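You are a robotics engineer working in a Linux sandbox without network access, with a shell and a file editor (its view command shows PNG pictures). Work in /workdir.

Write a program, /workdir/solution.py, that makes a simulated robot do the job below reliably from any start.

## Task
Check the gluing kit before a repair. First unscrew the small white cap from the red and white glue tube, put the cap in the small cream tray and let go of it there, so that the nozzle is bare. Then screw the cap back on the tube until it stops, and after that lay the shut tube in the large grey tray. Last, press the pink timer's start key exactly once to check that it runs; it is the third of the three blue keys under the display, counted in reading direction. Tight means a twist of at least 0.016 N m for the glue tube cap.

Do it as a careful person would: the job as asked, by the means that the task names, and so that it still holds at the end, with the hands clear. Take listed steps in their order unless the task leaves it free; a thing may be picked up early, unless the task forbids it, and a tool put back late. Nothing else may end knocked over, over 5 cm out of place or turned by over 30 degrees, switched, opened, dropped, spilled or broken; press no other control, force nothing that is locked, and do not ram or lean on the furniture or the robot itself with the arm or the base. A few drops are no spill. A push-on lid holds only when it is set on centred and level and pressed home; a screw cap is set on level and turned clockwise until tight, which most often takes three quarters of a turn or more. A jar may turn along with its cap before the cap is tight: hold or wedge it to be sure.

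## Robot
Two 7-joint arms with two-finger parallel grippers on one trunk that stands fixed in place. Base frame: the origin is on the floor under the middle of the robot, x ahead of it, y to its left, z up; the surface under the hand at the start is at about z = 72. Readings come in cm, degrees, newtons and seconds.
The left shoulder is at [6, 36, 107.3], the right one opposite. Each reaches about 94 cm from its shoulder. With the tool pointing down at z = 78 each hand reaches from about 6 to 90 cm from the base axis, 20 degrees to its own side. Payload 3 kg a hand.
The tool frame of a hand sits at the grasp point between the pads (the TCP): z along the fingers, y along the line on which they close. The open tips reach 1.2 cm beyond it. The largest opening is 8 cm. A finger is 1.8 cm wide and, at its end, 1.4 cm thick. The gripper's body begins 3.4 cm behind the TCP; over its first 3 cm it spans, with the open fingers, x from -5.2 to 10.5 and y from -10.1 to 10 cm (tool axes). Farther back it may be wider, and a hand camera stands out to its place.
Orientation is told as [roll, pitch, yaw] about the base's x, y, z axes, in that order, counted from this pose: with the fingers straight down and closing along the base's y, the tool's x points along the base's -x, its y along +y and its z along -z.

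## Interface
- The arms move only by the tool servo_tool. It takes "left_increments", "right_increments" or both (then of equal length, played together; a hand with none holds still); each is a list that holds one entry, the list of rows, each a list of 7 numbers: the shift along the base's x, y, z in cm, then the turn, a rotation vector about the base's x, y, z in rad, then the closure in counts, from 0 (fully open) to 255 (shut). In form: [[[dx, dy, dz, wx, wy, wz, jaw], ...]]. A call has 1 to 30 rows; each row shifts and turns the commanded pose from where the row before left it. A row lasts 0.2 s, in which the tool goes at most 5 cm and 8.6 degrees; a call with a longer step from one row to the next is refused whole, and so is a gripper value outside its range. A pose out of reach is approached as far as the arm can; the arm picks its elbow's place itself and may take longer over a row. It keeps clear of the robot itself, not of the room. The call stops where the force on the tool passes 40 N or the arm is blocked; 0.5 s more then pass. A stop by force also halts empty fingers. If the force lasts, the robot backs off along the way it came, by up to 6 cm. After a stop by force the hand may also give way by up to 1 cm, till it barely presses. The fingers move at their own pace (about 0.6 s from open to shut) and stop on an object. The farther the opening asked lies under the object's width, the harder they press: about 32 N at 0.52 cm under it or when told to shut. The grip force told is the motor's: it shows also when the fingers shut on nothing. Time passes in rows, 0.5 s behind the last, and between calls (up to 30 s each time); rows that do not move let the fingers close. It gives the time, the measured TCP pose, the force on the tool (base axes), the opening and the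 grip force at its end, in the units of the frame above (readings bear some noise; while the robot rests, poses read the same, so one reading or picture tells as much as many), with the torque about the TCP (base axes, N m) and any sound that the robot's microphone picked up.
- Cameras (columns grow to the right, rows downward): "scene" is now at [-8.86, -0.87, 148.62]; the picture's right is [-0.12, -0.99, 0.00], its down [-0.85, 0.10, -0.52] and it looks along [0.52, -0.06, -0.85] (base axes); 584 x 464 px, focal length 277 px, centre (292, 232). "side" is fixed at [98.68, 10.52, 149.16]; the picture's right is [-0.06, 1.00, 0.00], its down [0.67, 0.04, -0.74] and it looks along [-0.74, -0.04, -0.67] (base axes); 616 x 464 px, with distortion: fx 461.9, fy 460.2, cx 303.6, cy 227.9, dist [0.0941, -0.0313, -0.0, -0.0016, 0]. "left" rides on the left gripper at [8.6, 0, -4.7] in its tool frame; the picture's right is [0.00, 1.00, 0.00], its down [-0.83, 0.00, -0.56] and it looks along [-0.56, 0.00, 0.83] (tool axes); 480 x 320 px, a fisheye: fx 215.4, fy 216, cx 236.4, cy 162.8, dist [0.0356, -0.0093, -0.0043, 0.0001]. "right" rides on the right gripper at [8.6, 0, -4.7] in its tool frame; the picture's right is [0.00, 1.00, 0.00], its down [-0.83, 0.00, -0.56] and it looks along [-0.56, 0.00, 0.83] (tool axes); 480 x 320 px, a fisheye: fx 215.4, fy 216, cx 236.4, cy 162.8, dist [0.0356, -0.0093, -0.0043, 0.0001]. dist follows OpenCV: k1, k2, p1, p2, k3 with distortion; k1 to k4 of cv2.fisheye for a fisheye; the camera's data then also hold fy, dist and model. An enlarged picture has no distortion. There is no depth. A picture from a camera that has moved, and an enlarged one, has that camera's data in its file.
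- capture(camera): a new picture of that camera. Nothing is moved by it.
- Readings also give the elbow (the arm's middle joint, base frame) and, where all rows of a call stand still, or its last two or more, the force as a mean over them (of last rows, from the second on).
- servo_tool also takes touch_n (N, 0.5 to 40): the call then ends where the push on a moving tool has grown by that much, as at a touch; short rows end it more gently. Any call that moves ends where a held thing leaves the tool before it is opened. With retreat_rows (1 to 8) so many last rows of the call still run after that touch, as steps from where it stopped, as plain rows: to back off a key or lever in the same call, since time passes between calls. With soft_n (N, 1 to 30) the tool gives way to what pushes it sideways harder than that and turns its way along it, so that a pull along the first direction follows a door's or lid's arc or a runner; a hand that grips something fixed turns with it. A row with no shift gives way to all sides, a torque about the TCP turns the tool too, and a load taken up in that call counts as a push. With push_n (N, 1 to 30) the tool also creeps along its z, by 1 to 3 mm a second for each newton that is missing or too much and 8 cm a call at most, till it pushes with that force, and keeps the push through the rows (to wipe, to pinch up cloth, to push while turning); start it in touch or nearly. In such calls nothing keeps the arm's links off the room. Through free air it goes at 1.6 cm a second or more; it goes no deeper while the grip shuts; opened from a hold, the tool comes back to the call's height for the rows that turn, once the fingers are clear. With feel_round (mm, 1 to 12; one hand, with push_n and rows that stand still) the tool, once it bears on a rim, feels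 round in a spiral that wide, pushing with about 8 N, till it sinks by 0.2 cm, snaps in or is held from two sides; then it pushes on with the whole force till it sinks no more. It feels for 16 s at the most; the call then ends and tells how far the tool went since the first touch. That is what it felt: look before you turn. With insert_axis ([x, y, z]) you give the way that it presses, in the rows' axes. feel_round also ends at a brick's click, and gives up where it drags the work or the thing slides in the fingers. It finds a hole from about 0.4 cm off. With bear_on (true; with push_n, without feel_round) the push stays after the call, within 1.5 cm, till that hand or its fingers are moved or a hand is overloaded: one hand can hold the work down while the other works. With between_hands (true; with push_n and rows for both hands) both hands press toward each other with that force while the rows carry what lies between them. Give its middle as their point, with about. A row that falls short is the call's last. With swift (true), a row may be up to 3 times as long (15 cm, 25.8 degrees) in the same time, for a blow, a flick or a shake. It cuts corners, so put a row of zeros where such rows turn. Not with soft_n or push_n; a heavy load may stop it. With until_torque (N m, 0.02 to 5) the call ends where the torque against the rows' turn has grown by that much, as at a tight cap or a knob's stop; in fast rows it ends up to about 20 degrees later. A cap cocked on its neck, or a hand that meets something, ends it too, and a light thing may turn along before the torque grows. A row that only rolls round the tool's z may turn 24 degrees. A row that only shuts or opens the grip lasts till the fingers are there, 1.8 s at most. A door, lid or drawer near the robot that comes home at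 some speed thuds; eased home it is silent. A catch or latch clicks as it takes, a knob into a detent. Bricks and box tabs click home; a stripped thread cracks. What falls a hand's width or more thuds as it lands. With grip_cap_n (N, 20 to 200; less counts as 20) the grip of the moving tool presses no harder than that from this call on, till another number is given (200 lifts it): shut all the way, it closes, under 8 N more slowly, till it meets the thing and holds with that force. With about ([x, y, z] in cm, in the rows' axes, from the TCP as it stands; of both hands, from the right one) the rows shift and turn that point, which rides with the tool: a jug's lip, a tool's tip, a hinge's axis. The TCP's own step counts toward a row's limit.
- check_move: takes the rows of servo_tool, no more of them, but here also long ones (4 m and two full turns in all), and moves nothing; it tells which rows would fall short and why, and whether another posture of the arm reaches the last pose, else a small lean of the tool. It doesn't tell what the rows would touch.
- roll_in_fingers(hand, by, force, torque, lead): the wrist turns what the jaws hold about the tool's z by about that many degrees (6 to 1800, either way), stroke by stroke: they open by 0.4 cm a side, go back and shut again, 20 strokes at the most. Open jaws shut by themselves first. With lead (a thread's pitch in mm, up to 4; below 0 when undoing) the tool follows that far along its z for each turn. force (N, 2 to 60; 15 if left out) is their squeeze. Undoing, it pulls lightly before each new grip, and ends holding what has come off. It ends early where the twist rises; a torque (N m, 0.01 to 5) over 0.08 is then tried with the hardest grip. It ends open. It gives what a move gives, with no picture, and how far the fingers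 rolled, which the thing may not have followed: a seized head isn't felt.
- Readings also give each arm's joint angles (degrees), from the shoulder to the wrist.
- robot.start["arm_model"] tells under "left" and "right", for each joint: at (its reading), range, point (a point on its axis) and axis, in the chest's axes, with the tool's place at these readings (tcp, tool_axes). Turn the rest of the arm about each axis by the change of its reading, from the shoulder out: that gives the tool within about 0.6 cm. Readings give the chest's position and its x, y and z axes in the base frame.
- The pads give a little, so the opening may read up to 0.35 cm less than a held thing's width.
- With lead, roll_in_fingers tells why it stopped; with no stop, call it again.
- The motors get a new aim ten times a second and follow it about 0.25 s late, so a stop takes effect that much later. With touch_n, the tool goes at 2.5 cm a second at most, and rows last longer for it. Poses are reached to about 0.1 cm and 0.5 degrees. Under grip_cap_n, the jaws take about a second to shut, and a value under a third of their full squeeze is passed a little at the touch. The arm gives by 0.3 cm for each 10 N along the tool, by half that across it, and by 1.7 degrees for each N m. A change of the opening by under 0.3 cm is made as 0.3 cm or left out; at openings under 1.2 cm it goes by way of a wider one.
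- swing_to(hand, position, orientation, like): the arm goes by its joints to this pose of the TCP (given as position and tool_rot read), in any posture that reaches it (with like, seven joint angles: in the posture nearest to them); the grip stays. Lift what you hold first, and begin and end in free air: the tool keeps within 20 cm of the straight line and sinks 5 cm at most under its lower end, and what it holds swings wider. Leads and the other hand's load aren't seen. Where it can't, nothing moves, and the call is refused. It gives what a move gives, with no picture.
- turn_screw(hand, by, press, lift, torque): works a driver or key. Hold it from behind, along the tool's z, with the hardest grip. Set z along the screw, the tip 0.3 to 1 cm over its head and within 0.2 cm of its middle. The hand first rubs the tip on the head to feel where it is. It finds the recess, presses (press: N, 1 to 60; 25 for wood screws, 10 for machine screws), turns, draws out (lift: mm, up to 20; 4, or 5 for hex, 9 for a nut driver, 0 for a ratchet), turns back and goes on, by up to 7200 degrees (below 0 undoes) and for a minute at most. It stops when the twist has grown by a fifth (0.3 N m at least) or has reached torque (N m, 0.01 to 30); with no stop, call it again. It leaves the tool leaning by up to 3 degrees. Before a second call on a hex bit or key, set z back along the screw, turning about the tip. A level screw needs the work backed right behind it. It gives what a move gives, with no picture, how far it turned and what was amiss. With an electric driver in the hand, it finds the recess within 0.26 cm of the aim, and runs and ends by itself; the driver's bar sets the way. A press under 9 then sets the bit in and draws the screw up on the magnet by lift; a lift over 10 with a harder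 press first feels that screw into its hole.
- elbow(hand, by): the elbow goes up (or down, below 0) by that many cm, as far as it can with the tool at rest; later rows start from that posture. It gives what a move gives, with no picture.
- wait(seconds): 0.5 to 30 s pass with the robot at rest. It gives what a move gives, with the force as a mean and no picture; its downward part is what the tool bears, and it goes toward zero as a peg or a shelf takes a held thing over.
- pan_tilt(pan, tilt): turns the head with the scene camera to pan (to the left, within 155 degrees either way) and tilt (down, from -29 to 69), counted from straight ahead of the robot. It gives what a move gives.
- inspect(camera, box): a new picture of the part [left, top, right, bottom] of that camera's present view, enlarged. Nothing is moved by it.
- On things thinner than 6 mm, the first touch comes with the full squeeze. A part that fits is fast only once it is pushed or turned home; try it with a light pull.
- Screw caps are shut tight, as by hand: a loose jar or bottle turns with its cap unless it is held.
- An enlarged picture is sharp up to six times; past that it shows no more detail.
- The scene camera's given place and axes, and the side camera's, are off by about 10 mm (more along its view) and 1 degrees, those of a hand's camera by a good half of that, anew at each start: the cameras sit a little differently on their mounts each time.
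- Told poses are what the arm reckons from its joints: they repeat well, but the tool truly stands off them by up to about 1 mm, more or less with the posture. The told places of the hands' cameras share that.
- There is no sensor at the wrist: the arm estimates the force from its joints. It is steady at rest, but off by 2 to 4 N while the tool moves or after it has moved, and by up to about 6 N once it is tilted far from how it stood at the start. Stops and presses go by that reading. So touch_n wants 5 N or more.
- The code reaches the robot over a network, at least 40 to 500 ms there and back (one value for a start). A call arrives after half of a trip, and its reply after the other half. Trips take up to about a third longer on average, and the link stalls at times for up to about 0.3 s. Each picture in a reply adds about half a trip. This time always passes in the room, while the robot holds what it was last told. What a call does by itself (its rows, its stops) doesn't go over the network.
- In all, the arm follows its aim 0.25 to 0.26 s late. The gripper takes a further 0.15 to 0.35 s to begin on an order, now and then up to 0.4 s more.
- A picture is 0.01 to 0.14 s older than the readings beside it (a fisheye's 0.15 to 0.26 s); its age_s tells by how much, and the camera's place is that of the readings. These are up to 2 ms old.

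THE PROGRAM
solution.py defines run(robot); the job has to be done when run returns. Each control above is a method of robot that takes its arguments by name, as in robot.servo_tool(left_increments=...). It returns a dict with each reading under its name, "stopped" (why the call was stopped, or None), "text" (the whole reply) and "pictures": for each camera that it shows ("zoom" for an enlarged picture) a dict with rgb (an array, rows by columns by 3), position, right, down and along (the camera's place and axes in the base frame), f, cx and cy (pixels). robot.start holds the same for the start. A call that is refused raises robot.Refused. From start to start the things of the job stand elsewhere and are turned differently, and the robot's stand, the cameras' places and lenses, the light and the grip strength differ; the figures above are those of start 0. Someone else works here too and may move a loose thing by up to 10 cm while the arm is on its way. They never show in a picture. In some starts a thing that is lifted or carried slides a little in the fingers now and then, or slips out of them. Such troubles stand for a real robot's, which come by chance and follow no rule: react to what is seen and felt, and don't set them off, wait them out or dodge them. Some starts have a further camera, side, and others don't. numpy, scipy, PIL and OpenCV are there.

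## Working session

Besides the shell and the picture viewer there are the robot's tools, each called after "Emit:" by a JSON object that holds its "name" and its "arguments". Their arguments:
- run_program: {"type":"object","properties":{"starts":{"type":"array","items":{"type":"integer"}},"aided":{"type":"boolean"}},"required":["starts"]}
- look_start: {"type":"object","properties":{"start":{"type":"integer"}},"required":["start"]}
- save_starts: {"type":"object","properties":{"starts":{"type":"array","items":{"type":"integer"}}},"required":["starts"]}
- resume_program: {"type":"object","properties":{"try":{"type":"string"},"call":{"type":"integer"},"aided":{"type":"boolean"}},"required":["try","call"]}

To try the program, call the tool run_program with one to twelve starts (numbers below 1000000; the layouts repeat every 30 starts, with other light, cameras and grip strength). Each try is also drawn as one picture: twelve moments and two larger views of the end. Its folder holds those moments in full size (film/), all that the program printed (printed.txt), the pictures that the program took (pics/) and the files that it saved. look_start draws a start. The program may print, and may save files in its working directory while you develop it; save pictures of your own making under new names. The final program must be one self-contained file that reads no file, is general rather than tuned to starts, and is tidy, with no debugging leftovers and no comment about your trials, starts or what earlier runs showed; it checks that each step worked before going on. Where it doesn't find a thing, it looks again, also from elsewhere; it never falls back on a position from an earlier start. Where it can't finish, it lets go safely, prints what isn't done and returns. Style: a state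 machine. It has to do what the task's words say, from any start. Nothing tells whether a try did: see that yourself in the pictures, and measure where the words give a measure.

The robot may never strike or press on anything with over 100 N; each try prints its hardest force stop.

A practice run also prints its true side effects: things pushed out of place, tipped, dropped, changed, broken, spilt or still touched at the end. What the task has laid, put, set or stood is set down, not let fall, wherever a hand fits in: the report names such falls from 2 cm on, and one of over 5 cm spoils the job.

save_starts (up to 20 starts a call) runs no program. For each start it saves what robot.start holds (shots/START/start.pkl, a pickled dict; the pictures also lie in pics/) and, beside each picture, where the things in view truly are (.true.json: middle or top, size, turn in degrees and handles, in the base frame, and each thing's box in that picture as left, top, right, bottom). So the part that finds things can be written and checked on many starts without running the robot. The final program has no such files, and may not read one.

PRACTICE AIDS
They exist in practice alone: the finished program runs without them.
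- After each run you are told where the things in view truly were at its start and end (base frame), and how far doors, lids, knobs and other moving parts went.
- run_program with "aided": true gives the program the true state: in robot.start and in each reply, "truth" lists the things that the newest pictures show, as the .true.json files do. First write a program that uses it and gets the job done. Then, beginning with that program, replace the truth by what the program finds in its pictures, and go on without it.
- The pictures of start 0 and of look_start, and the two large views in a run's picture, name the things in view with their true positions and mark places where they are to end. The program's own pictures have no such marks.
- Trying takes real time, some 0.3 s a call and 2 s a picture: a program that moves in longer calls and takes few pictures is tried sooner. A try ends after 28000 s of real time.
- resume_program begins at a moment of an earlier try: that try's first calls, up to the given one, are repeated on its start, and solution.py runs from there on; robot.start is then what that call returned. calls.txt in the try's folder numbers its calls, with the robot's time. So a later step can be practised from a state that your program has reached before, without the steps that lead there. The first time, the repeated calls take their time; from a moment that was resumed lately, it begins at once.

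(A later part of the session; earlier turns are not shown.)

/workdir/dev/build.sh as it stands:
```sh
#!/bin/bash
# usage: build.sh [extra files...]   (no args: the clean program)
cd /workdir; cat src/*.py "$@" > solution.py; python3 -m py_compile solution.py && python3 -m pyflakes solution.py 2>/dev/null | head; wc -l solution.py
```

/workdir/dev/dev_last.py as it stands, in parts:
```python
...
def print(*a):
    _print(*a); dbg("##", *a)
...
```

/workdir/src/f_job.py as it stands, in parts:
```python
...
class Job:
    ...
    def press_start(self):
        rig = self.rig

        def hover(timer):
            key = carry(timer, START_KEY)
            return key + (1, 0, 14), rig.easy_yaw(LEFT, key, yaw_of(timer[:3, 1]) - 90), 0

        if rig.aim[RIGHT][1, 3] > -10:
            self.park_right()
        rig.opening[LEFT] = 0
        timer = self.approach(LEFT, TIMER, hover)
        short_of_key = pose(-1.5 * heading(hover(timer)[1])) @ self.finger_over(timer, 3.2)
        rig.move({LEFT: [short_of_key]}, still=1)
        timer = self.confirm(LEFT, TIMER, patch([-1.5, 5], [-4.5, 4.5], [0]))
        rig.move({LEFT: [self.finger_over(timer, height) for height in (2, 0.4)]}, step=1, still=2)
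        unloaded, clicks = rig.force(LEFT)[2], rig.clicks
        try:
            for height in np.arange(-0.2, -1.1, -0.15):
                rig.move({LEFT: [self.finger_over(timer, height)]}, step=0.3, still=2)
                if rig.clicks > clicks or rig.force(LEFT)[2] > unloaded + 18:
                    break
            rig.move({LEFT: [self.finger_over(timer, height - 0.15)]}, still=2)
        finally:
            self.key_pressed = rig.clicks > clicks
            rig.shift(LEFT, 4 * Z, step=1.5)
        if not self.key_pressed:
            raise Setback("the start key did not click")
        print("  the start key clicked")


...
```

Emit:
{"name": "run_program", "arguments": {"starts": [121,123,125,127,129,131], "aided": false}}

```text
start 121: the program ran to its end; ended at 245 s after 136 calls; force stops 0; side effects: none; picture: runs/030_start121/film.png
truly, at the start (base frame, cm): glue tube middle [48.0, 9.9, 72.8], turned -90.0 degrees; glue tube cap middle [41.8, 9.8, 73.3], turned -90.0 degrees; screw tray top [66.0, 6.6, 72.2], turned 52.0 degrees; scrap tray top [52.0, -34.2, 72.2], turned 89.0 degrees; timer start key middle [60.4, 30.0, 74.3], slid to -0.0 (shut 0.0, open 0.2); timer second key middle [60.4, 32.0, 74.3], slid to -0.0 (shut 0.0, open 0.2); pink kitchen timer middle [63.0, 32.0, 74.3], turned -90.0 degrees; timer minute key middle [60.4, 34.0, 74.3], slid to -0.0 (shut 0.0, open 0.2); test lamp cord middle [78.2, 36.9, 74.7]; test lamp plug middle [83.4, 28.0, 76.5], turned -86.0 degrees; soldering iron plug middle [83.8, 23.0, 76.5], turned -86.0 degrees; scrap tray middle [52.0, -34.2, 74.5], turned 89.0 degrees; blue notebook cover middle [80.6, -26.4, 72.5], turned to -0.0 degrees (shut 0.0, open 180.0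); blue notebook middle [80.6, -26.5, 72.2], turned -72.0 degrees; blue mains tester middle [71.5, -42.6, 72.7], turned -87.0 degrees; power strip middle [84.1, 19.2, 73.6], turned -86.0 degrees
truly, at the end (base frame, cm): glue tube middle [51.6, -34.8, 73.1], turned 179.0 degrees; glue tube cap middle [51.6, -28.6, 73.6], turned -1.0 degrees; screw tray top [66.0, 6.6, 72.2], turned 51.0 degrees; scrap tray top [52.0, -34.2, 72.2], turned 89.0 degrees; timer start key middle [60.4, 30.0, 74.3], slid to -0.0 (shut 0.0, open 0.2); timer minute key middle [60.4, 34.0, 74.3], slid to -0.0 (shut 0.0, open 0.2); timer second key middle [60.4, 32.0, 74.3], slid to -0.0 (shut 0.0, open 0.2); pink kitchen timer middle [63.0, 32.0, 74.3], turned -90.0 degrees; test lamp cord middle [78.2, 36.9, 74.7]; scrap tray middle [52.0, -34.2, 74.5], turned 89.0 degrees; test lamp plug middle [83.4, 28.0, 76.5], turned -86.0 degrees; soldering iron plug middle [83.8, 23.0, 76.5], turned -86.0 degrees; test lamp holder middle [82.0, 55.0, 75.1], turned -90.0 degrees; power strip middle [84.1, 19.2, 73.6], turned -86.0 degrees; blue mains tester middle [71.5, -42.6, 72.7], turned -87.0 degrees; screw tray middle [66.0, 6.6, 72.9], turned 51.0 degrees
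truly, parts that move: timer start key slides from 0 (shut) to 2 (open) mm: -0 at the start, -0 to 1.5 on the way, -0 at the end; timer second key slides from 0 (shut) to 2 (open) mm: -0 at the start, -0 to -0 on the way, -0 at the end; timer minute key slides from 0 (shut) to 2 (open) mm: -0 at the start, -0 to -0 on the way, -0 at the end; blue notebook cover turns from 0 (shut) to 180 (open) degrees: -0 at the start, -0 to -0 on the way, -0 at the end; power strip switch turns from 0 (shut) to 24 (open) degrees: -0 at the start, -0 to -0 on the way, -0 at the end; yellow notebook cover turns from 0 (shut) to 180 (open) degrees: -0 at the start, -0 to -0 on the way, -0 at the end
0 s: SURVEY
9 s: FETCH_TUBE
27 s: UNSCREW
  the cap is off and the nozzle is bare
78 s: STOW_CAP
  the cap rests in the cream tray
101 s: FETCH_CAP
109 s: SEAT_CAP
140 s: TIGHTEN
  the cap is at its stop after 531 degrees
205 s: LAY_TUBE
226 s: PRESS_START
  the start key clicked
The job is done.

start 123: the program ran to its end; ended at 210 s after 131 calls; force stops 0; side effects: none; picture: runs/030_start123/film.png
truly, at the start (base frame, cm): glue tube middle [48.0, 9.9, 72.8], turned -90.0 degrees; glue tube cap middle [41.8, 9.8, 73.3], turned -90.0 degrees; screw tray top [67.5, 3.9, 72.6], turned -83.0 degrees; scrap tray top [50.2, -19.2, 72.3], turned 101.0 degrees; timer start key middle [60.4, 30.0, 74.3], slid to -0.0 (shut 0.0, open 0.2); timer second key middle [60.4, 32.0, 74.3], slid to -0.0 (shut 0.0, open 0.2); timer minute key middle [60.4, 34.0, 74.3], slid to -0.0 (shut 0.0, open 0.2); pink kitchen timer middle [63.0, 32.0, 74.3], turned -90.0 degrees; scrap tray middle [50.2, -19.2, 74.6], turned 101.0 degrees; test lamp cord middle [78.2, 36.9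, 74.7]; screw tray middle [67.4, 3.9, 73.2], turned -83.0 degrees; test lamp plug middle [83.4, 28.0, 76.5], turned -86.0 degrees; soldering iron plug middle [83.8, 23.0, 76.5], turned -86.0 degrees
truly, at the end (base frame, cm): glue tube middle [50.2, -20.3, 73.2], turned -170.0 degrees; glue tube cap middle [49.1, -14.3, 73.7], turned 10.0 degrees; screw tray top [67.5, 3.9, 72.6], turned -83.0 degrees; scrap tray top [50.2, -19.2, 72.3], turned 101.0 degrees; timer start key middle [60.4, 30.0, 74.3], slid to -0.0 (shut 0.0, open 0.2); timer minute key middle [60.4, 34.0, 74.3], slid to -0.0 (shut 0.0, open 0.2); timer second key middle [60.4, 32.0, 74.3], slid to -0.0 (shut 0.0, open 0.2); pink kitchen timer middle [63.0, 32.0, 74.3], turned -90.0 degrees; test lamp cord middle [78.2, 36.9, 74.7]; scrap tray middle [50.2, -19.2, 74.6], turned 101.0 degrees; test lamp plug middle [83.4, 28.0, 76.5], turned -86.0 degrees; soldering iron plug middle [83.8, 23.0, 76.5], turned -86.0 degrees; test lamp holder middle [82.0, 55.0, 75.1], turned -90.0 degrees; power strip middle [84.1, 19.2, 73.6], turned -86.0 degrees; blue mains tester middle [71.5, -42.6, 72.7], turned -87.0 degrees
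truly, parts that move: timer start key slides from 0 (shut) to 2 (open) mm: -0 at the start, -0 to 1.5 on the way, -0 at the end; timer second key slides from 0 (shut) to 2 (open) mm: -0 at the start, -0 to -0 on the way, -0 at the end; timer minute key slides from 0 (shut) to 2 (open) mm: -0 at the start, -0 to -0 on the way, -0 at the end; blue notebook cover turns from 0 (shut) to 180 (open) degrees: -0 at the start, -0 to -0 on the way, -0 at the end; power strip switch turns from 0 (shut) to 24 (open) degrees: -0 at the start, -0 to -0 on the way, -0 at the end
0 s: SURVEY
8 s: FETCH_TUBE
22 s: UNSCREW
  the cap is off and the nozzle is bare
68 s: STOW_CAP
  the cap rests in the cream tray
86 s: FETCH_CAP
93 s: SEAT_CAP
113 s: TIGHTEN
  the cap is at its stop after 533 degrees
175 s: LAY_TUBE
193 s: PRESS_START
  the start key clicked
The job is done.

start 125: the program ran to its end; ended at 247 s after 135 calls; force stops 0; side effects: none; picture: runs/030_start125/film.png
truly, at the start (base frame, cm): glue tube middle [53.0, 9.9, 72.8], turned -90.0 degrees; glue tube cap middle [46.8, 9.8, 73.3], turned -90.0 degrees; screw tray top [67.7, -1.7, 72.2], turned -109.0 degrees; scrap tray top [60.8, -27.1, 72.5], turned 76.0 degrees; timer start key middle [65.4, 30.0, 74.3], slid to -0.0 (shut 0.0, open 0.2); scrap tray middle [60.7, -27.1, 74.7], turned 76.0 degrees; screw tray middle [67.7, -1.7, 72.9], turned -109.0 degrees; blue notebook cover middle [85.6, -26.4, 72.5], turned to -0.0 degrees (shut 0.0, open 180.0); blue notebook middle [85.6, -26.5, 72.2], turned -72.0 degrees; timer second key middle [65.4, 32.0, 74.3], slid to -0.0 (shut 0.0, open 0.2); timer minute key middle [65.4, 34.0, 74.3], slid to -0.0 (shut 0.0, open 0.2);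 pink kitchen timer middle [68.0, 32.0, 74.3], turned -90.0 degrees; blue mains tester middle [76.5, -42.6, 72.7], turned -87.0 degrees; red-ringed circuit board middle [93.5, -5.1, 72.7], turned -84.0 degrees; power strip switch middle [89.6, 11.8, 75.4], turned to -0.0 degrees (shut 0.0, open 24.0); yellow notebook cover middle [88.9, -38.2, 72.8], turned to -0.0 degrees (shut 0.0, open 180.0)
truly, at the end (base frame, cm): glue tube middle [60.1, -27.9, 73.3], turned 165.0 degrees; glue tube cap middle [61.6, -22.0, 73.8], turned -15.0 degrees; screw tray top [67.7, -1.7, 72.2], turned -109.0 degrees; scrap tray top [60.8, -27.1, 72.5], turned 76.0 degrees; timer start key middle [65.4, 30.0, 74.3], slid to -0.0 (shut 0.0, open 0.2); timer minute key middle [65.4, 34.0, 74.3], slid to -0.0 (shut 0.0, open 0.2); timer second key middle [65.4, 32.0, 74.3], slid to -0.0 (shut 0.0, open 0.2); pink kitchen timer middle [68.0, 32.0, 74.3], turned -90.0 degrees; test lamp cord middle [83.2, 36.9, 74.7]; scrap tray middle [60.7, -27.1, 74.7], turned 76.0 degrees; test lamp plug middle [88.4, 28.0, 76.5], turned -86.0 degrees; soldering iron plug middle [88.8, 23.0, 76.5], turned -86.0 degrees; test lamp holder middle [87.0, 55.0, 75.1], turned -90.0 degrees; power strip middle [89.1, 19.2, 73.6], turned -86.0 degrees
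truly, parts that move: timer start key slides from 0 (shut) to 2 (open) mm: -0 at the start, -0 to 1.1 on the way, -0 at the end; blue notebook cover turns from 0 (shut) to 180 (open) degrees: -0 at the start, -0 to -0 on the way, -0 at the end; timer second key slides from 0 (shut) to 2 (open) mm: -0 at the start, -0 to -0 on the way, -0 at the end; timer minute key slides from 0 (shut) to 2 (open) mm: -0 at the start, -0 to -0 on the way, -0 at the end; power strip switch turns from 0 (shut) to 24 (open) degrees: -0 at the start, -0 to -0 on the way, -0 at the end; yellow notebook cover turns from 0 (shut) to 180 (open) degrees: -0 at the start, -0 to -0 on the way, -0 at the end
0 s: SURVEY
9 s: FETCH_TUBE
26 s: UNSCREW
  the cap is off and the nozzle is bare
80 s: STOW_CAP
  the cap rests in the cream tray
104 s: FETCH_CAP
113 s: SEAT_CAP
141 s: TIGHTEN
  the cap is at its stop after 532 degrees
206 s: LAY_TUBE
228 s: PRESS_START
  the start key clicked
The job is done.

start 127: the program ran to its end; ended at 260 s after 131 calls; force stops 0; side effects: none; picture: runs/030_start127/film.png
truly, at the start (base frame, cm): glue tube middle [48.0, 9.9, 72.8], turned -90.0 degrees; glue tube cap middle [41.8, 9.8, 73.3], turned -90.0 degrees; screw tray top [67.8, 20.3, 72.2], turned 88.0 degrees; scrap tray top [50.2, -29.7, 72.2], turned 89.0 degrees; timer start key middle [60.4, 30.0, 74.3], slid to -0.0 (shut 0.0, open 0.2); timer second key middle [60.4, 32.0, 74.3], slid to -0.0 (shut 0.0, open 0.2); timer minute key middle [60.4, 34.0, 74.3], slid to -0.0 (shut 0.0, open 0.2); pink kitchen timer middle [63.0, 32.0, 74.3], turned -90.0 degrees; screw tray middle [67.8, 20.3, 72.9], turned 88.0 degrees; scrap tray middle [50.2, -29.7, 74.5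], turned 89.0 degrees; test lamp cord middle [78.2, 36.9, 74.7]; test lamp plug middle [83.4, 28.0, 76.5], turned -86.0 degrees; soldering iron plug middle [83.8, 23.0, 76.5], turned -86.0 degrees
truly, at the end (base frame, cm): glue tube middle [50.1, -30.4, 73.1], turned 177.0 degrees; glue tube cap middle [50.5, -24.2, 73.6], turned -3.0 degrees; screw tray top [67.8, 20.3, 72.2], turned 88.0 degrees; scrap tray top [50.2, -29.7, 72.2], turned 89.0 degrees; timer start key middle [60.5, 30.0, 74.3], slid to -0.0 (shut 0.0, open 0.2); timer minute key middle [60.5, 34.0, 74.3], slid to -0.0 (shut 0.0, open 0.2); timer second key middle [60.5, 32.0, 74.3], slid to -0.0 (shut 0.0, open 0.2); pink kitchen timer middle [63.1, 32.0, 74.3], turned -90.0 degrees; scrap tray middle [50.2, -29.7, 74.5], turned 89.0 degrees; test lamp cord middle [78.2, 36.9, 74.7]; screw tray middle [67.8, 20.3, 72.9], turned 88.0 degrees; test lamp plug middle [83.4, 28.0, 76.5], turned -86.0 degrees; soldering iron plug middle [83.8, 23.0, 76.5], turned -86.0 degrees; test lamp holder middle [82.0, 55.0, 75.1], turned -90.0 degrees; power strip middle [84.1, 19.2, 73.6], turned -86.0 degrees; blue mains tester middle [71.5, -42.6, 72.7], turned -87.0 degrees
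truly, parts that move: timer start key slides from 0 (shut) to 2 (open) mm: -0 at the start, -0 to 1.5 on the way, -0 at the end; timer second key slides from 0 (shut) to 2 (open) mm: -0 at the start, -0 to -0 on the way, -0 at the end; timer minute key slides from 0 (shut) to 2 (open) mm: -0 at the start, -0 to -0 on the way, -0 at the end; power strip switch turns from 0 (shut) to 24 (open) degrees: -0 at the start, -0 to -0 on the way, -0 at the end; blue notebook cover turns from 0 (shut) to 180 (open) degrees: -0 at the start, -0 to -0 on the way, -0 at the end; yellow notebook cover turns from 0 (shut) to 180 (open) degrees: -0 at the start, -0 to -0 on the way, -0 at the end
0 s: SURVEY
10 s: FETCH_TUBE
30 s: UNSCREW
  the cap is off and the nozzle is bare
84 s: STOW_CAP
  the cap rests in the cream tray
112 s: FETCH_CAP
121 s: SEAT_CAP
148 s: TIGHTEN
  the cap is at its stop after 532 degrees
216 s: LAY_TUBE
240 s: PRESS_START
  the start key clicked
The job is done.

start 129: the program ran to its end; ended at 270 s after 137 calls; force stops 0; side effects: none; picture: runs/030_start129/film.png
truly, at the start (base frame, cm): glue tube middle [48.0, 9.9, 72.8], turned -90.0 degrees; glue tube cap middle [41.8, 9.8, 73.3], turned -90.0 degrees; screw tray top [52.2, -8.9, 72.2], turned 68.0 degrees; scrap tray top [53.6, -32.6, 72.4], turned -54.0 degrees; timer start key middle [60.4, 30.0, 74.3], slid to -0.0 (shut 0.0, open 0.2); timer second key middle [60.4, 32.0, 74.3], slid to -0.0 (shut 0.0, open 0.2); timer minute key middle [60.4, 34.0, 74.3], slid to -0.0 (shut 0.0, open 0.2); pink kitchen timer middle [63.0, 32.0, 74.3], turned -90.0 degrees; test lamp cord middle [78.2, 36.9, 74.7]; test lamp plug middle [83.4, 28.0, 76.5], turned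 -86.0 degrees; scrap tray middle [53.6, -32.6, 74.7], turned -54.0 degrees; screw tray middle [52.2, -8.9, 72.9], turned 68.0 degrees; soldering iron plug middle [83.8, 23.0, 76.5], turned -86.0 degrees; blue notebook cover middle [80.6, -26.4, 72.5], turned to -0.0 degrees (shut 0.0, open 180.0); blue notebook middle [80.6, -26.5, 72.2], turned -72.0 degrees; blue mains tester middle [71.5, -42.6, 72.7], turned -87.0 degrees
truly, at the end (base frame, cm): glue tube middle [54.1, -33.3, 73.3], turned -144.0 degrees; glue tube cap middle [50.4, -28.4, 73.7], turned 43.0 degrees; screw tray top [52.2, -8.9, 72.2], turned 68.0 degrees; scrap tray top [53.6, -32.6, 72.4], turned -54.0 degrees; timer start key middle [60.4, 30.0, 74.3], slid to -0.0 (shut 0.0, open 0.2); timer minute key middle [60.4, 34.0, 74.3], slid to -0.0 (shut 0.0, open 0.2); timer second key middle [60.4, 32.0, 74.3], slid to -0.0 (shut 0.0, open 0.2); pink kitchen timer middle [63.0, 32.0, 74.3], turned -90.0 degrees; test lamp cord middle [78.2, 36.9, 74.7]; scrap tray middle [53.6, -32.6, 74.7], turned -54.0 degrees; test lamp plug middle [83.4, 28.0, 76.5], turned -86.0 degrees; soldering iron plug middle [83.8, 23.0, 76.5], turned -86.0 degrees; test lamp holder middle [82.0, 55.0, 75.1], turned -90.0 degrees; screw tray middle [52.2, -8.9, 72.9], turned 68.0 degrees; power strip middle [84.1, 19.2, 73.6], turned -86.0 degrees; blue mains tester middle [71.5, -42.6, 72.7], turned -87.0 degrees
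truly, parts that move: timer start key slides from 0 (shut) to 2 (open) mm: -0 at the start, -0 to 1.5 on the way, -0 at the end; timer second key slides from 0 (shut) to 2 (open) mm: -0 at the start, -0 to -0 on the way, -0 at the end; timer minute key slides from 0 (shut) to 2 (open) mm: -0 at the start, -0 to -0 on the way, -0 at the end; blue notebook cover turns from 0 (shut) to 180 (open) degrees: -0 at the start, -0 to -0 on the way, -0 at the end; power strip switch turns from 0 (shut) to 24 (open) degrees: -0 at the start, -0 to -0 on the way, -0 at the end; yellow notebook cover turns from 0 (shut) to 180 (open) degrees: -0 at the start, -0 to -0 on the way, -0 at the end
0 s: SURVEY
12 s: FETCH_TUBE
32 s: UNSCREW
  the cap is off and the nozzle is bare
86 s: STOW_CAP
  the cap rests in the cream tray
119 s: FETCH_CAP
128 s: SEAT_CAP
157 s: TIGHTEN
  the cap is at its stop after 532 degrees
226 s: LAY_TUBE
248 s: PRESS_START
  the start key clicked
The job is done.

start 131: the program ran to its end; ended at 224 s after 132 calls; force stops 0; side effects: none; picture: runs/030_start131/film.png
truly, at the start (base frame, cm): glue tube middle [48.0, 4.9, 72.8], turned -90.0 degrees; glue tube cap middle [41.8, 4.8, 73.3], turned -90.0 degrees; screw tray top [65.0, 1.5, 72.2], turned 154.0 degrees; scrap tray top [53.0, -41.9, 72.4], turned 168.0 degrees; timer start key middle [60.4, 25.0, 74.3], slid to -0.0 (shut 0.0, open 0.2); timer minute key middle [60.4, 29.0, 74.3], slid to -0.0 (shut 0.0, open 0.2); timer second key middle [60.4, 27.0, 74.3], slid to -0.0 (shut 0.0, open 0.2); pink kitchen timer middle [63.0, 27.0, 74.3], turned -90.0 degrees; test lamp cord middle [78.2, 31.9, 74.7]; blue notebook cover middle [80.5, -31.4, 72.5], turned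 to -0.0 degrees (shut 0.0, open 180.0); blue notebook middle [80.6, -31.5, 72.2], turned -72.0 degrees; scrap tray middle [53.0, -41.9, 74.7], turned 168.0 degrees; test lamp plug middle [83.4, 23.0, 76.5], turned -86.0 degrees; blue mains tester middle [71.5, -47.6, 72.7], turned -87.0 degrees; soldering iron plug middle [83.8, 18.0, 76.5], turned -86.0 degrees; screw tray middle [65.0, 1.5, 72.9], turned 154.0 degrees
truly, at the end (base frame, cm): glue tube middle [52.6, -42.3, 73.3], turned 79.0 degrees; glue tube cap middle [58.6, -43.4, 73.9], turned -100.0 degrees; screw tray top [65.0, 1.5, 72.2], turned 154.0 degrees; scrap tray top [53.0, -41.9, 72.4], turned 168.0 degrees; timer start key middle [60.4, 25.0, 74.3], slid to -0.0 (shut 0.0, open 0.2); timer minute key middle [60.4, 29.0, 74.3], slid to -0.0 (shut 0.0, open 0.2); timer second key middle [60.4, 27.0, 74.3], slid to -0.0 (shut 0.0, open 0.2); pink kitchen timer middle [63.0, 27.0, 74.3], turned -90.0 degrees; test lamp cord middle [78.2, 31.9, 74.7]; scrap tray middle [53.0, -41.9, 74.7], turned 168.0 degrees; test lamp holder middle [82.0, 50.0, 75.1], turned -90.0 degrees; test lamp plug middle [83.4, 23.0, 76.5], turned -86.0 degrees; soldering iron plug middle [83.8, 18.0, 76.5], turned -86.0 degrees; power strip middle [84.1, 14.2, 73.6], turned -86.0 degrees; blue mains tester middle [71.5, -47.6, 72.7], turned -87.0 degrees
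truly, parts that move: timer start key slides from 0 (shut) to 2 (open) mm: -0 at the start, -0 to 1.5 on the way, -0 at the end; timer minute key slides from 0 (shut) to 2 (open) mm: -0 at the start, -0 to -0 on the way, -0 at the end; timer second key slides from 0 (shut) to 2 (open) mm: -0 at the start, -0 to -0 on the way, -0 at the end; blue notebook cover turns from 0 (shut) to 180 (open) degrees: -0 at the start, -0 to -0 on the way, -0 at the end; power strip switch turns from 0 (shut) to 24 (open) degrees: -0 at the start, -0 to -0 on the way, -0 at the end; yellow notebook cover turns from 0 (shut) to 180 (open) degrees: -0 at the start, -0 to -0 on the way, -0 at the end
0 s: SURVEY
9 s: FETCH_TUBE
25 s: UNSCREW
  the cap is off and the nozzle is bare
72 s: STOW_CAP
  the cap rests in the cream tray
94 s: FETCH_CAP
101 s: SEAT_CAP
124 s: TIGHTEN
  the cap is at its stop after 531 degrees
187 s: LAY_TUBE
207 s: PRESS_START
  the start key clicked
The job is done.
```

View /workdir/runs/030_start129/film.png

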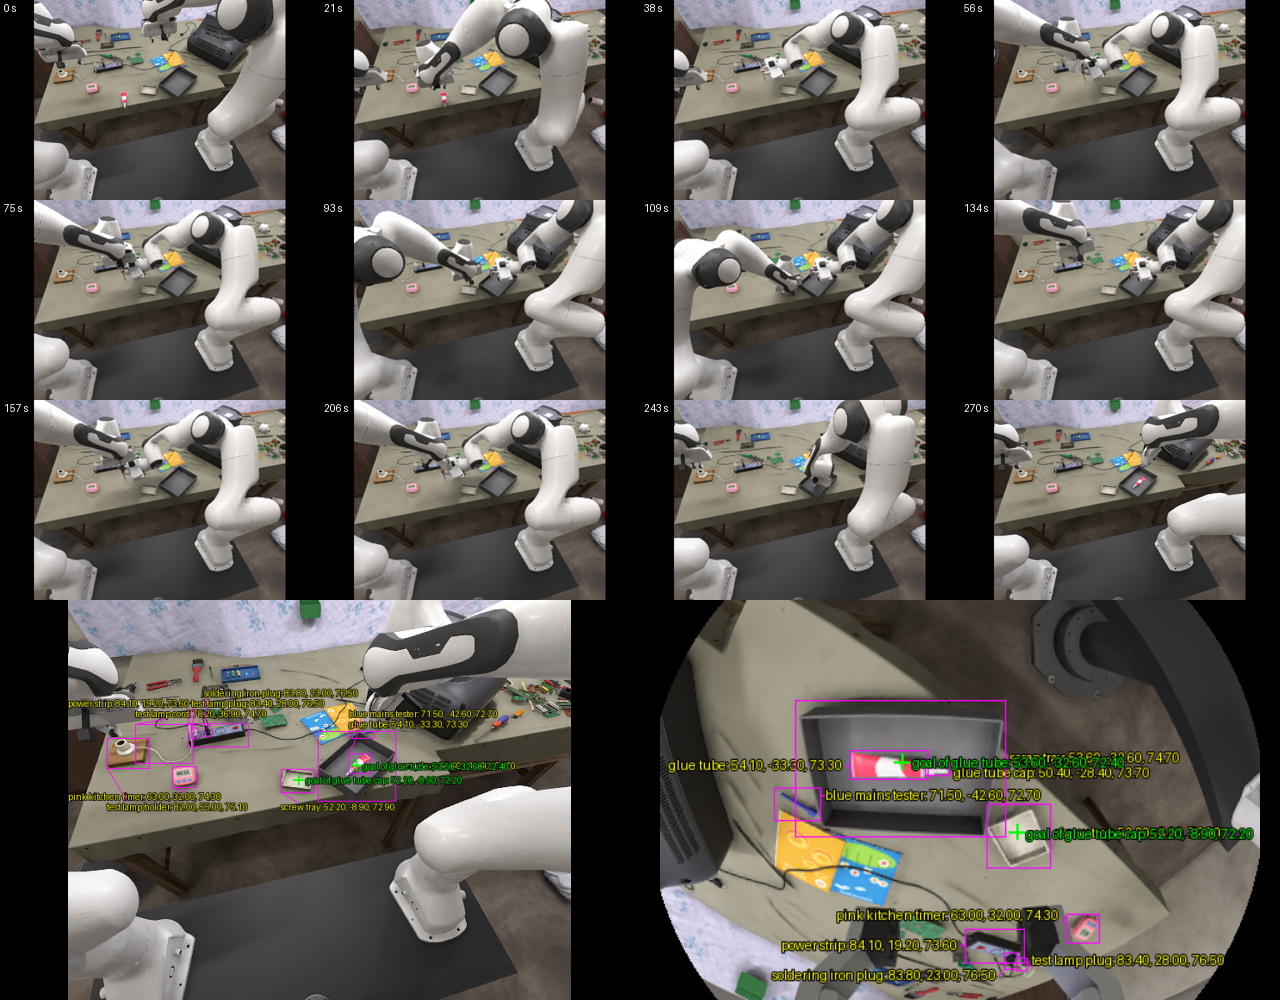

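```bash
cd /workdir; ls runs/030_start125 runs/030_start125/film; ls runs/030_start125/pics | tail -12; tail -16 runs/030_start125/calls.txt | cut -c1-330; echo; tail -12 runs/030_start123/calls.txt | cut -c1-330
```

```text
runs/030_start125:
calls.txt
film
film.png
pics
printed.txt
solution.py

runs/030_start125/film:
00_0s.png
01_17s.png
02_33s.png
03_51s.png
04_69s.png
05_81s.png
06_100s.png
07_112s.png
08_134s.png
09_188s.png
10_211s.png
11_247s.png
136_zoom.json
136_zoom.png
142_zoom.json
142_zoom.png
143_zoom.json
143_zoom.png
150_zoom.json
150_zoom.png
152_zoom.json
152_zoom.png
154_zoom.json
154_zoom.png
120 224.7 s servo_tool
121 226.2 s servo_tool
122 227.9 s servo_tool
123 228.2 s inspect
124 231.1 s servo_tool
125 231.3 s inspect
126 233.1 s servo_tool
127 233.3 s inspect
128 235.5 s servo_tool
129 237.2 s servo_tool
130 238.5 s servo_tool
131 239.8 s servo_tool
132 241.2 s servo_tool
133 243.3 s servo_tool
134 245.4 s servo_tool
135 247.1 s servo_tool

120 192.9 s inspect
121 195.6 s servo_tool
122 195.7 s inspect
123 198.0 s servo_tool
124 198.1 s inspect
125 199.9 s servo_tool
126 201.5 s servo_tool
127 202.6 s servo_tool
128 203.8 s servo_tool
129 205.7 s servo_tool
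130 207.6 s servo_tool
131 209.8 s servo_tool
```

```bash
cd /workdir; cat > solution.py <<'EOF'
def run(robot):
    def key(r):
        t = r.get("truth")
        things = t["things"] if isinstance(t, dict) else t
        return [x for x in (things or []) if "start key" in x.get("name", "")][:1]
    print(robot.start["left_position"], robot.start.get("left_mean force"))
    for i in range(24):
        dz = -0.3 if i == 0 else -0.06
        r = robot.servo_tool(left_increments=[[[0, 0, dz, 0, 0, 0, 255], [0]*6+[255], [0]*6+[255]]])
        print(i, r["left_position"], r.get("left_mean force"), r.get("heard"), r["stopped"])
        if r.get("left_mean force", [0, 0, 0])[2] > 28:
            break
    c = robot.capture(camera="left")
    print(key(c))
    r = robot.servo_tool(left_increments=[[[0, 0, 1.5, 0, 0, 0, 255]]*3])
    print(r.get("heard"))
EOF
```

```text
(no output)
```

Emit:
{"name": "resume_program", "arguments": {"try": "030_start125", "call": 128, "aided": true}}

```text
start 125: the program ran to its end; ended at 269 s after 26 calls; force stops 0; side effects: none; picture: runs/031_start125/film.png
truly, at the start (base frame, cm): glue tube middle [53.0, 9.9, 72.8], turned -90.0 degrees; glue tube cap middle [46.8, 9.8, 73.3], turned -90.0 degrees; screw tray top [67.7, -1.7, 72.2], turned -109.0 degrees; scrap tray top [60.8, -27.1, 72.5], turned 76.0 degrees; timer start key middle [65.4, 30.0, 74.3], slid to -0.0 (shut 0.0, open 0.2); scrap tray middle [60.7, -27.1, 74.7], turned 76.0 degrees; screw tray middle [67.7, -1.7, 72.9], turned -109.0 degrees; blue notebook cover middle [85.6, -26.4, 72.5], turned to -0.0 degrees (shut 0.0, open 180.0); blue notebook middle [85.6, -26.5, 72.2], turned -72.0 degrees; timer second key middle [65.4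, 32.0, 74.3], slid to -0.0 (shut 0.0, open 0.2); timer minute key middle [65.4, 34.0, 74.3], slid to -0.0 (shut 0.0, open 0.2); pink kitchen timer middle [68.0, 32.0, 74.3], turned -90.0 degrees; blue mains tester middle [76.5, -42.6, 72.7], turned -87.0 degrees; red-ringed circuit board middle [93.5, -5.1, 72.7], turned -84.0 degrees; power strip switch middle [89.6, 11.8, 75.4], turned to -0.0 degrees (shut 0.0, open 24.0); yellow notebook cover middle [88.9, -38.2, 72.8], turned to -0.0 degrees (shut 0.0, open 180.0)
truly, at the end (base frame, cm): glue tube middle [60.1, -27.9, 73.3], turned 165.0 degrees; glue tube cap middle [61.6, -22.0, 73.8], turned -15.0 degrees; screw tray top [67.7, -1.7, 72.2], turned -109.0 degrees; scrap tray top [60.8, -27.1, 72.5], turned 76.0 degrees; timer start key middle [65.4, 30.0, 74.3], slid to -0.0 (shut 0.0, open 0.2); timer second key middle [65.4, 32.0, 74.3], slid to -0.0 (shut 0.0, open 0.2); pink kitchen timer middle [68.0, 32.0, 74.3], turned -90.0 degrees; timer minute key middle [65.4, 34.0, 74.3], slid to -0.0 (shut 0.0, open 0.2); scrap tray middle [60.7, -27.1, 74.7], turned 76.0 degrees; test lamp cord middle [83.2, 36.9, 74.7]; test lamp plug middle [88.4, 28.0, 76.5], turned -86.0 degrees; soldering iron plug middle [88.8, 23.0, 76.5], turned -86.0 degrees; power strip middle [89.1, 19.2, 73.6], turned -86.0 degrees; blue mains tester middle [76.5, -42.6, 72.7], turned -87.0 degrees; power strip switch middle [89.6, 11.8, 75.4], turned to -0.0 degrees (shut 0.0, open 24.0); screw tray middle [67.7, -1.7, 72.9], turned -109.0 degrees
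truly, parts that move: timer start key slides from 0 (shut) to 2 (open) mm: -0 at the start, -0 to 1.5 on the way, -0 at the end; blue notebook cover turns from 0 (shut) to 180 (open) degrees: -0 at the start, -0 to -0 on the way, -0 at the end; timer second key slides from 0 (shut) to 2 (open) mm: -0 at the start, -0 to -0 on the way, -0 at the end; timer minute key slides from 0 (shut) to 2 (open) mm: -0 at the start, -0 to -0 on the way, -0 at the end; power strip switch turns from 0 (shut) to 24 (open) degrees: -0 at the start, -0 to -0 on the way, -0 at the end; yellow notebook cover turns from 0 (shut) to 180 (open) degrees: -0 at the start, -0 to -0 on the way, -0 at the end
[64.28, 28.86, 76.08] [-0.25, 0.63, 0.44]
0 [64.32, 28.86, 75.73] [0.11, 1.66, 0.23] None None
1 [64.31, 28.86, 75.73] [0.14, 1.76, 0.27] None None
2 [64.29, 28.84, 75.64] [0.21, 1.37, 0.4] None None
3 [64.28, 28.84, 75.64] [0.22, 1.35, 0.37] None None
4 [64.3, 28.83, 75.61] [0.73, 1.0, 1.69] None None
5 [64.29, 28.86, 75.58] [0.77, 0.92, 2.52] None None
6 [64.35, 28.86, 75.51] [1.07, 1.22, 3.24] None None
7 [64.35, 28.86, 75.51] [1.0, 1.22, 3.16] None None
8 [64.32, 28.86, 75.49] [1.84, 1.52, 3.83] None None
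9 [64.35, 28.85, 75.41] [0.61, 1.24, 4.36] click None
10 [64.35, 28.85, 75.41] [0.58, 1.25, 4.29] None None
11 [64.35, 28.85, 75.38] [1.56, 0.68, 5.37] None None
12 [64.35, 28.85, 75.37] [1.3, 0.7, 5.68] None None
13 [64.36, 28.85, 75.31] [0.89, 0.63, 7.26] None None
14 [64.37, 28.85, 75.29] [0.38, 0.69, 7.75] None None
15 [64.36, 28.85, 75.29] [0.36, 0.67, 7.72] None None
16 [64.36, 28.85, 75.29] [-0.61, 0.67, 10.09] None None
17 [64.37, 28.85, 75.28] [-1.52, 0.7, 12.25] None None
18 [64.36, 28.85, 75.28] [-1.51, 0.68, 12.29] None None
19 [64.37, 28.85, 75.28] [-2.38, 0.7, 14.45] None None
20 [64.37, 28.85, 75.28] [-2.36, 0.7, 14.39] None None
21 [64.37, 28.85, 75.27] [-3.27, 0.69, 16.56] None None
22 [64.37, 28.85, 75.27] [-3.25, 0.67, 16.55] None None
23 [64.37, 28.84, 75.27] [-4.16, 0.65, 18.68] None None
[{'name': 'timer start key', 'centre': [65.5, 30.0, 74.1], 'handles': [[65.4, 30.0, 74.3]], 'moves': 'slides', 'axis': [0.44, 0.0, -0.9], 'now': 0.15, 'shut_open': [0.0, 0.2]}]
None
```

```bash
cd /workdir; sed -i 's/rig.move({LEFT: \[self.finger_over(timer, height - 0.15)\]}, still=2)/rig.move({LEFT: [self.finger_over(timer, height - 0.3)]}, still=2)/' src/f_job.py; grep -n "height - 0.3)" src/f_job.py; dev/build.sh; cp solution.py dev/v3.py; diff dev/v2.py dev/v3.py
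```

```text
923:            rig.move({LEFT: [self.finger_over(timer, height - 0.3)]}, still=2)
1736 solution.py
1726c1726
<             rig.move({LEFT: [self.finger_over(timer, height - 0.15)]}, still=2)
---
>             rig.move({LEFT: [self.finger_over(timer, height - 0.3)]}, still=2)
```

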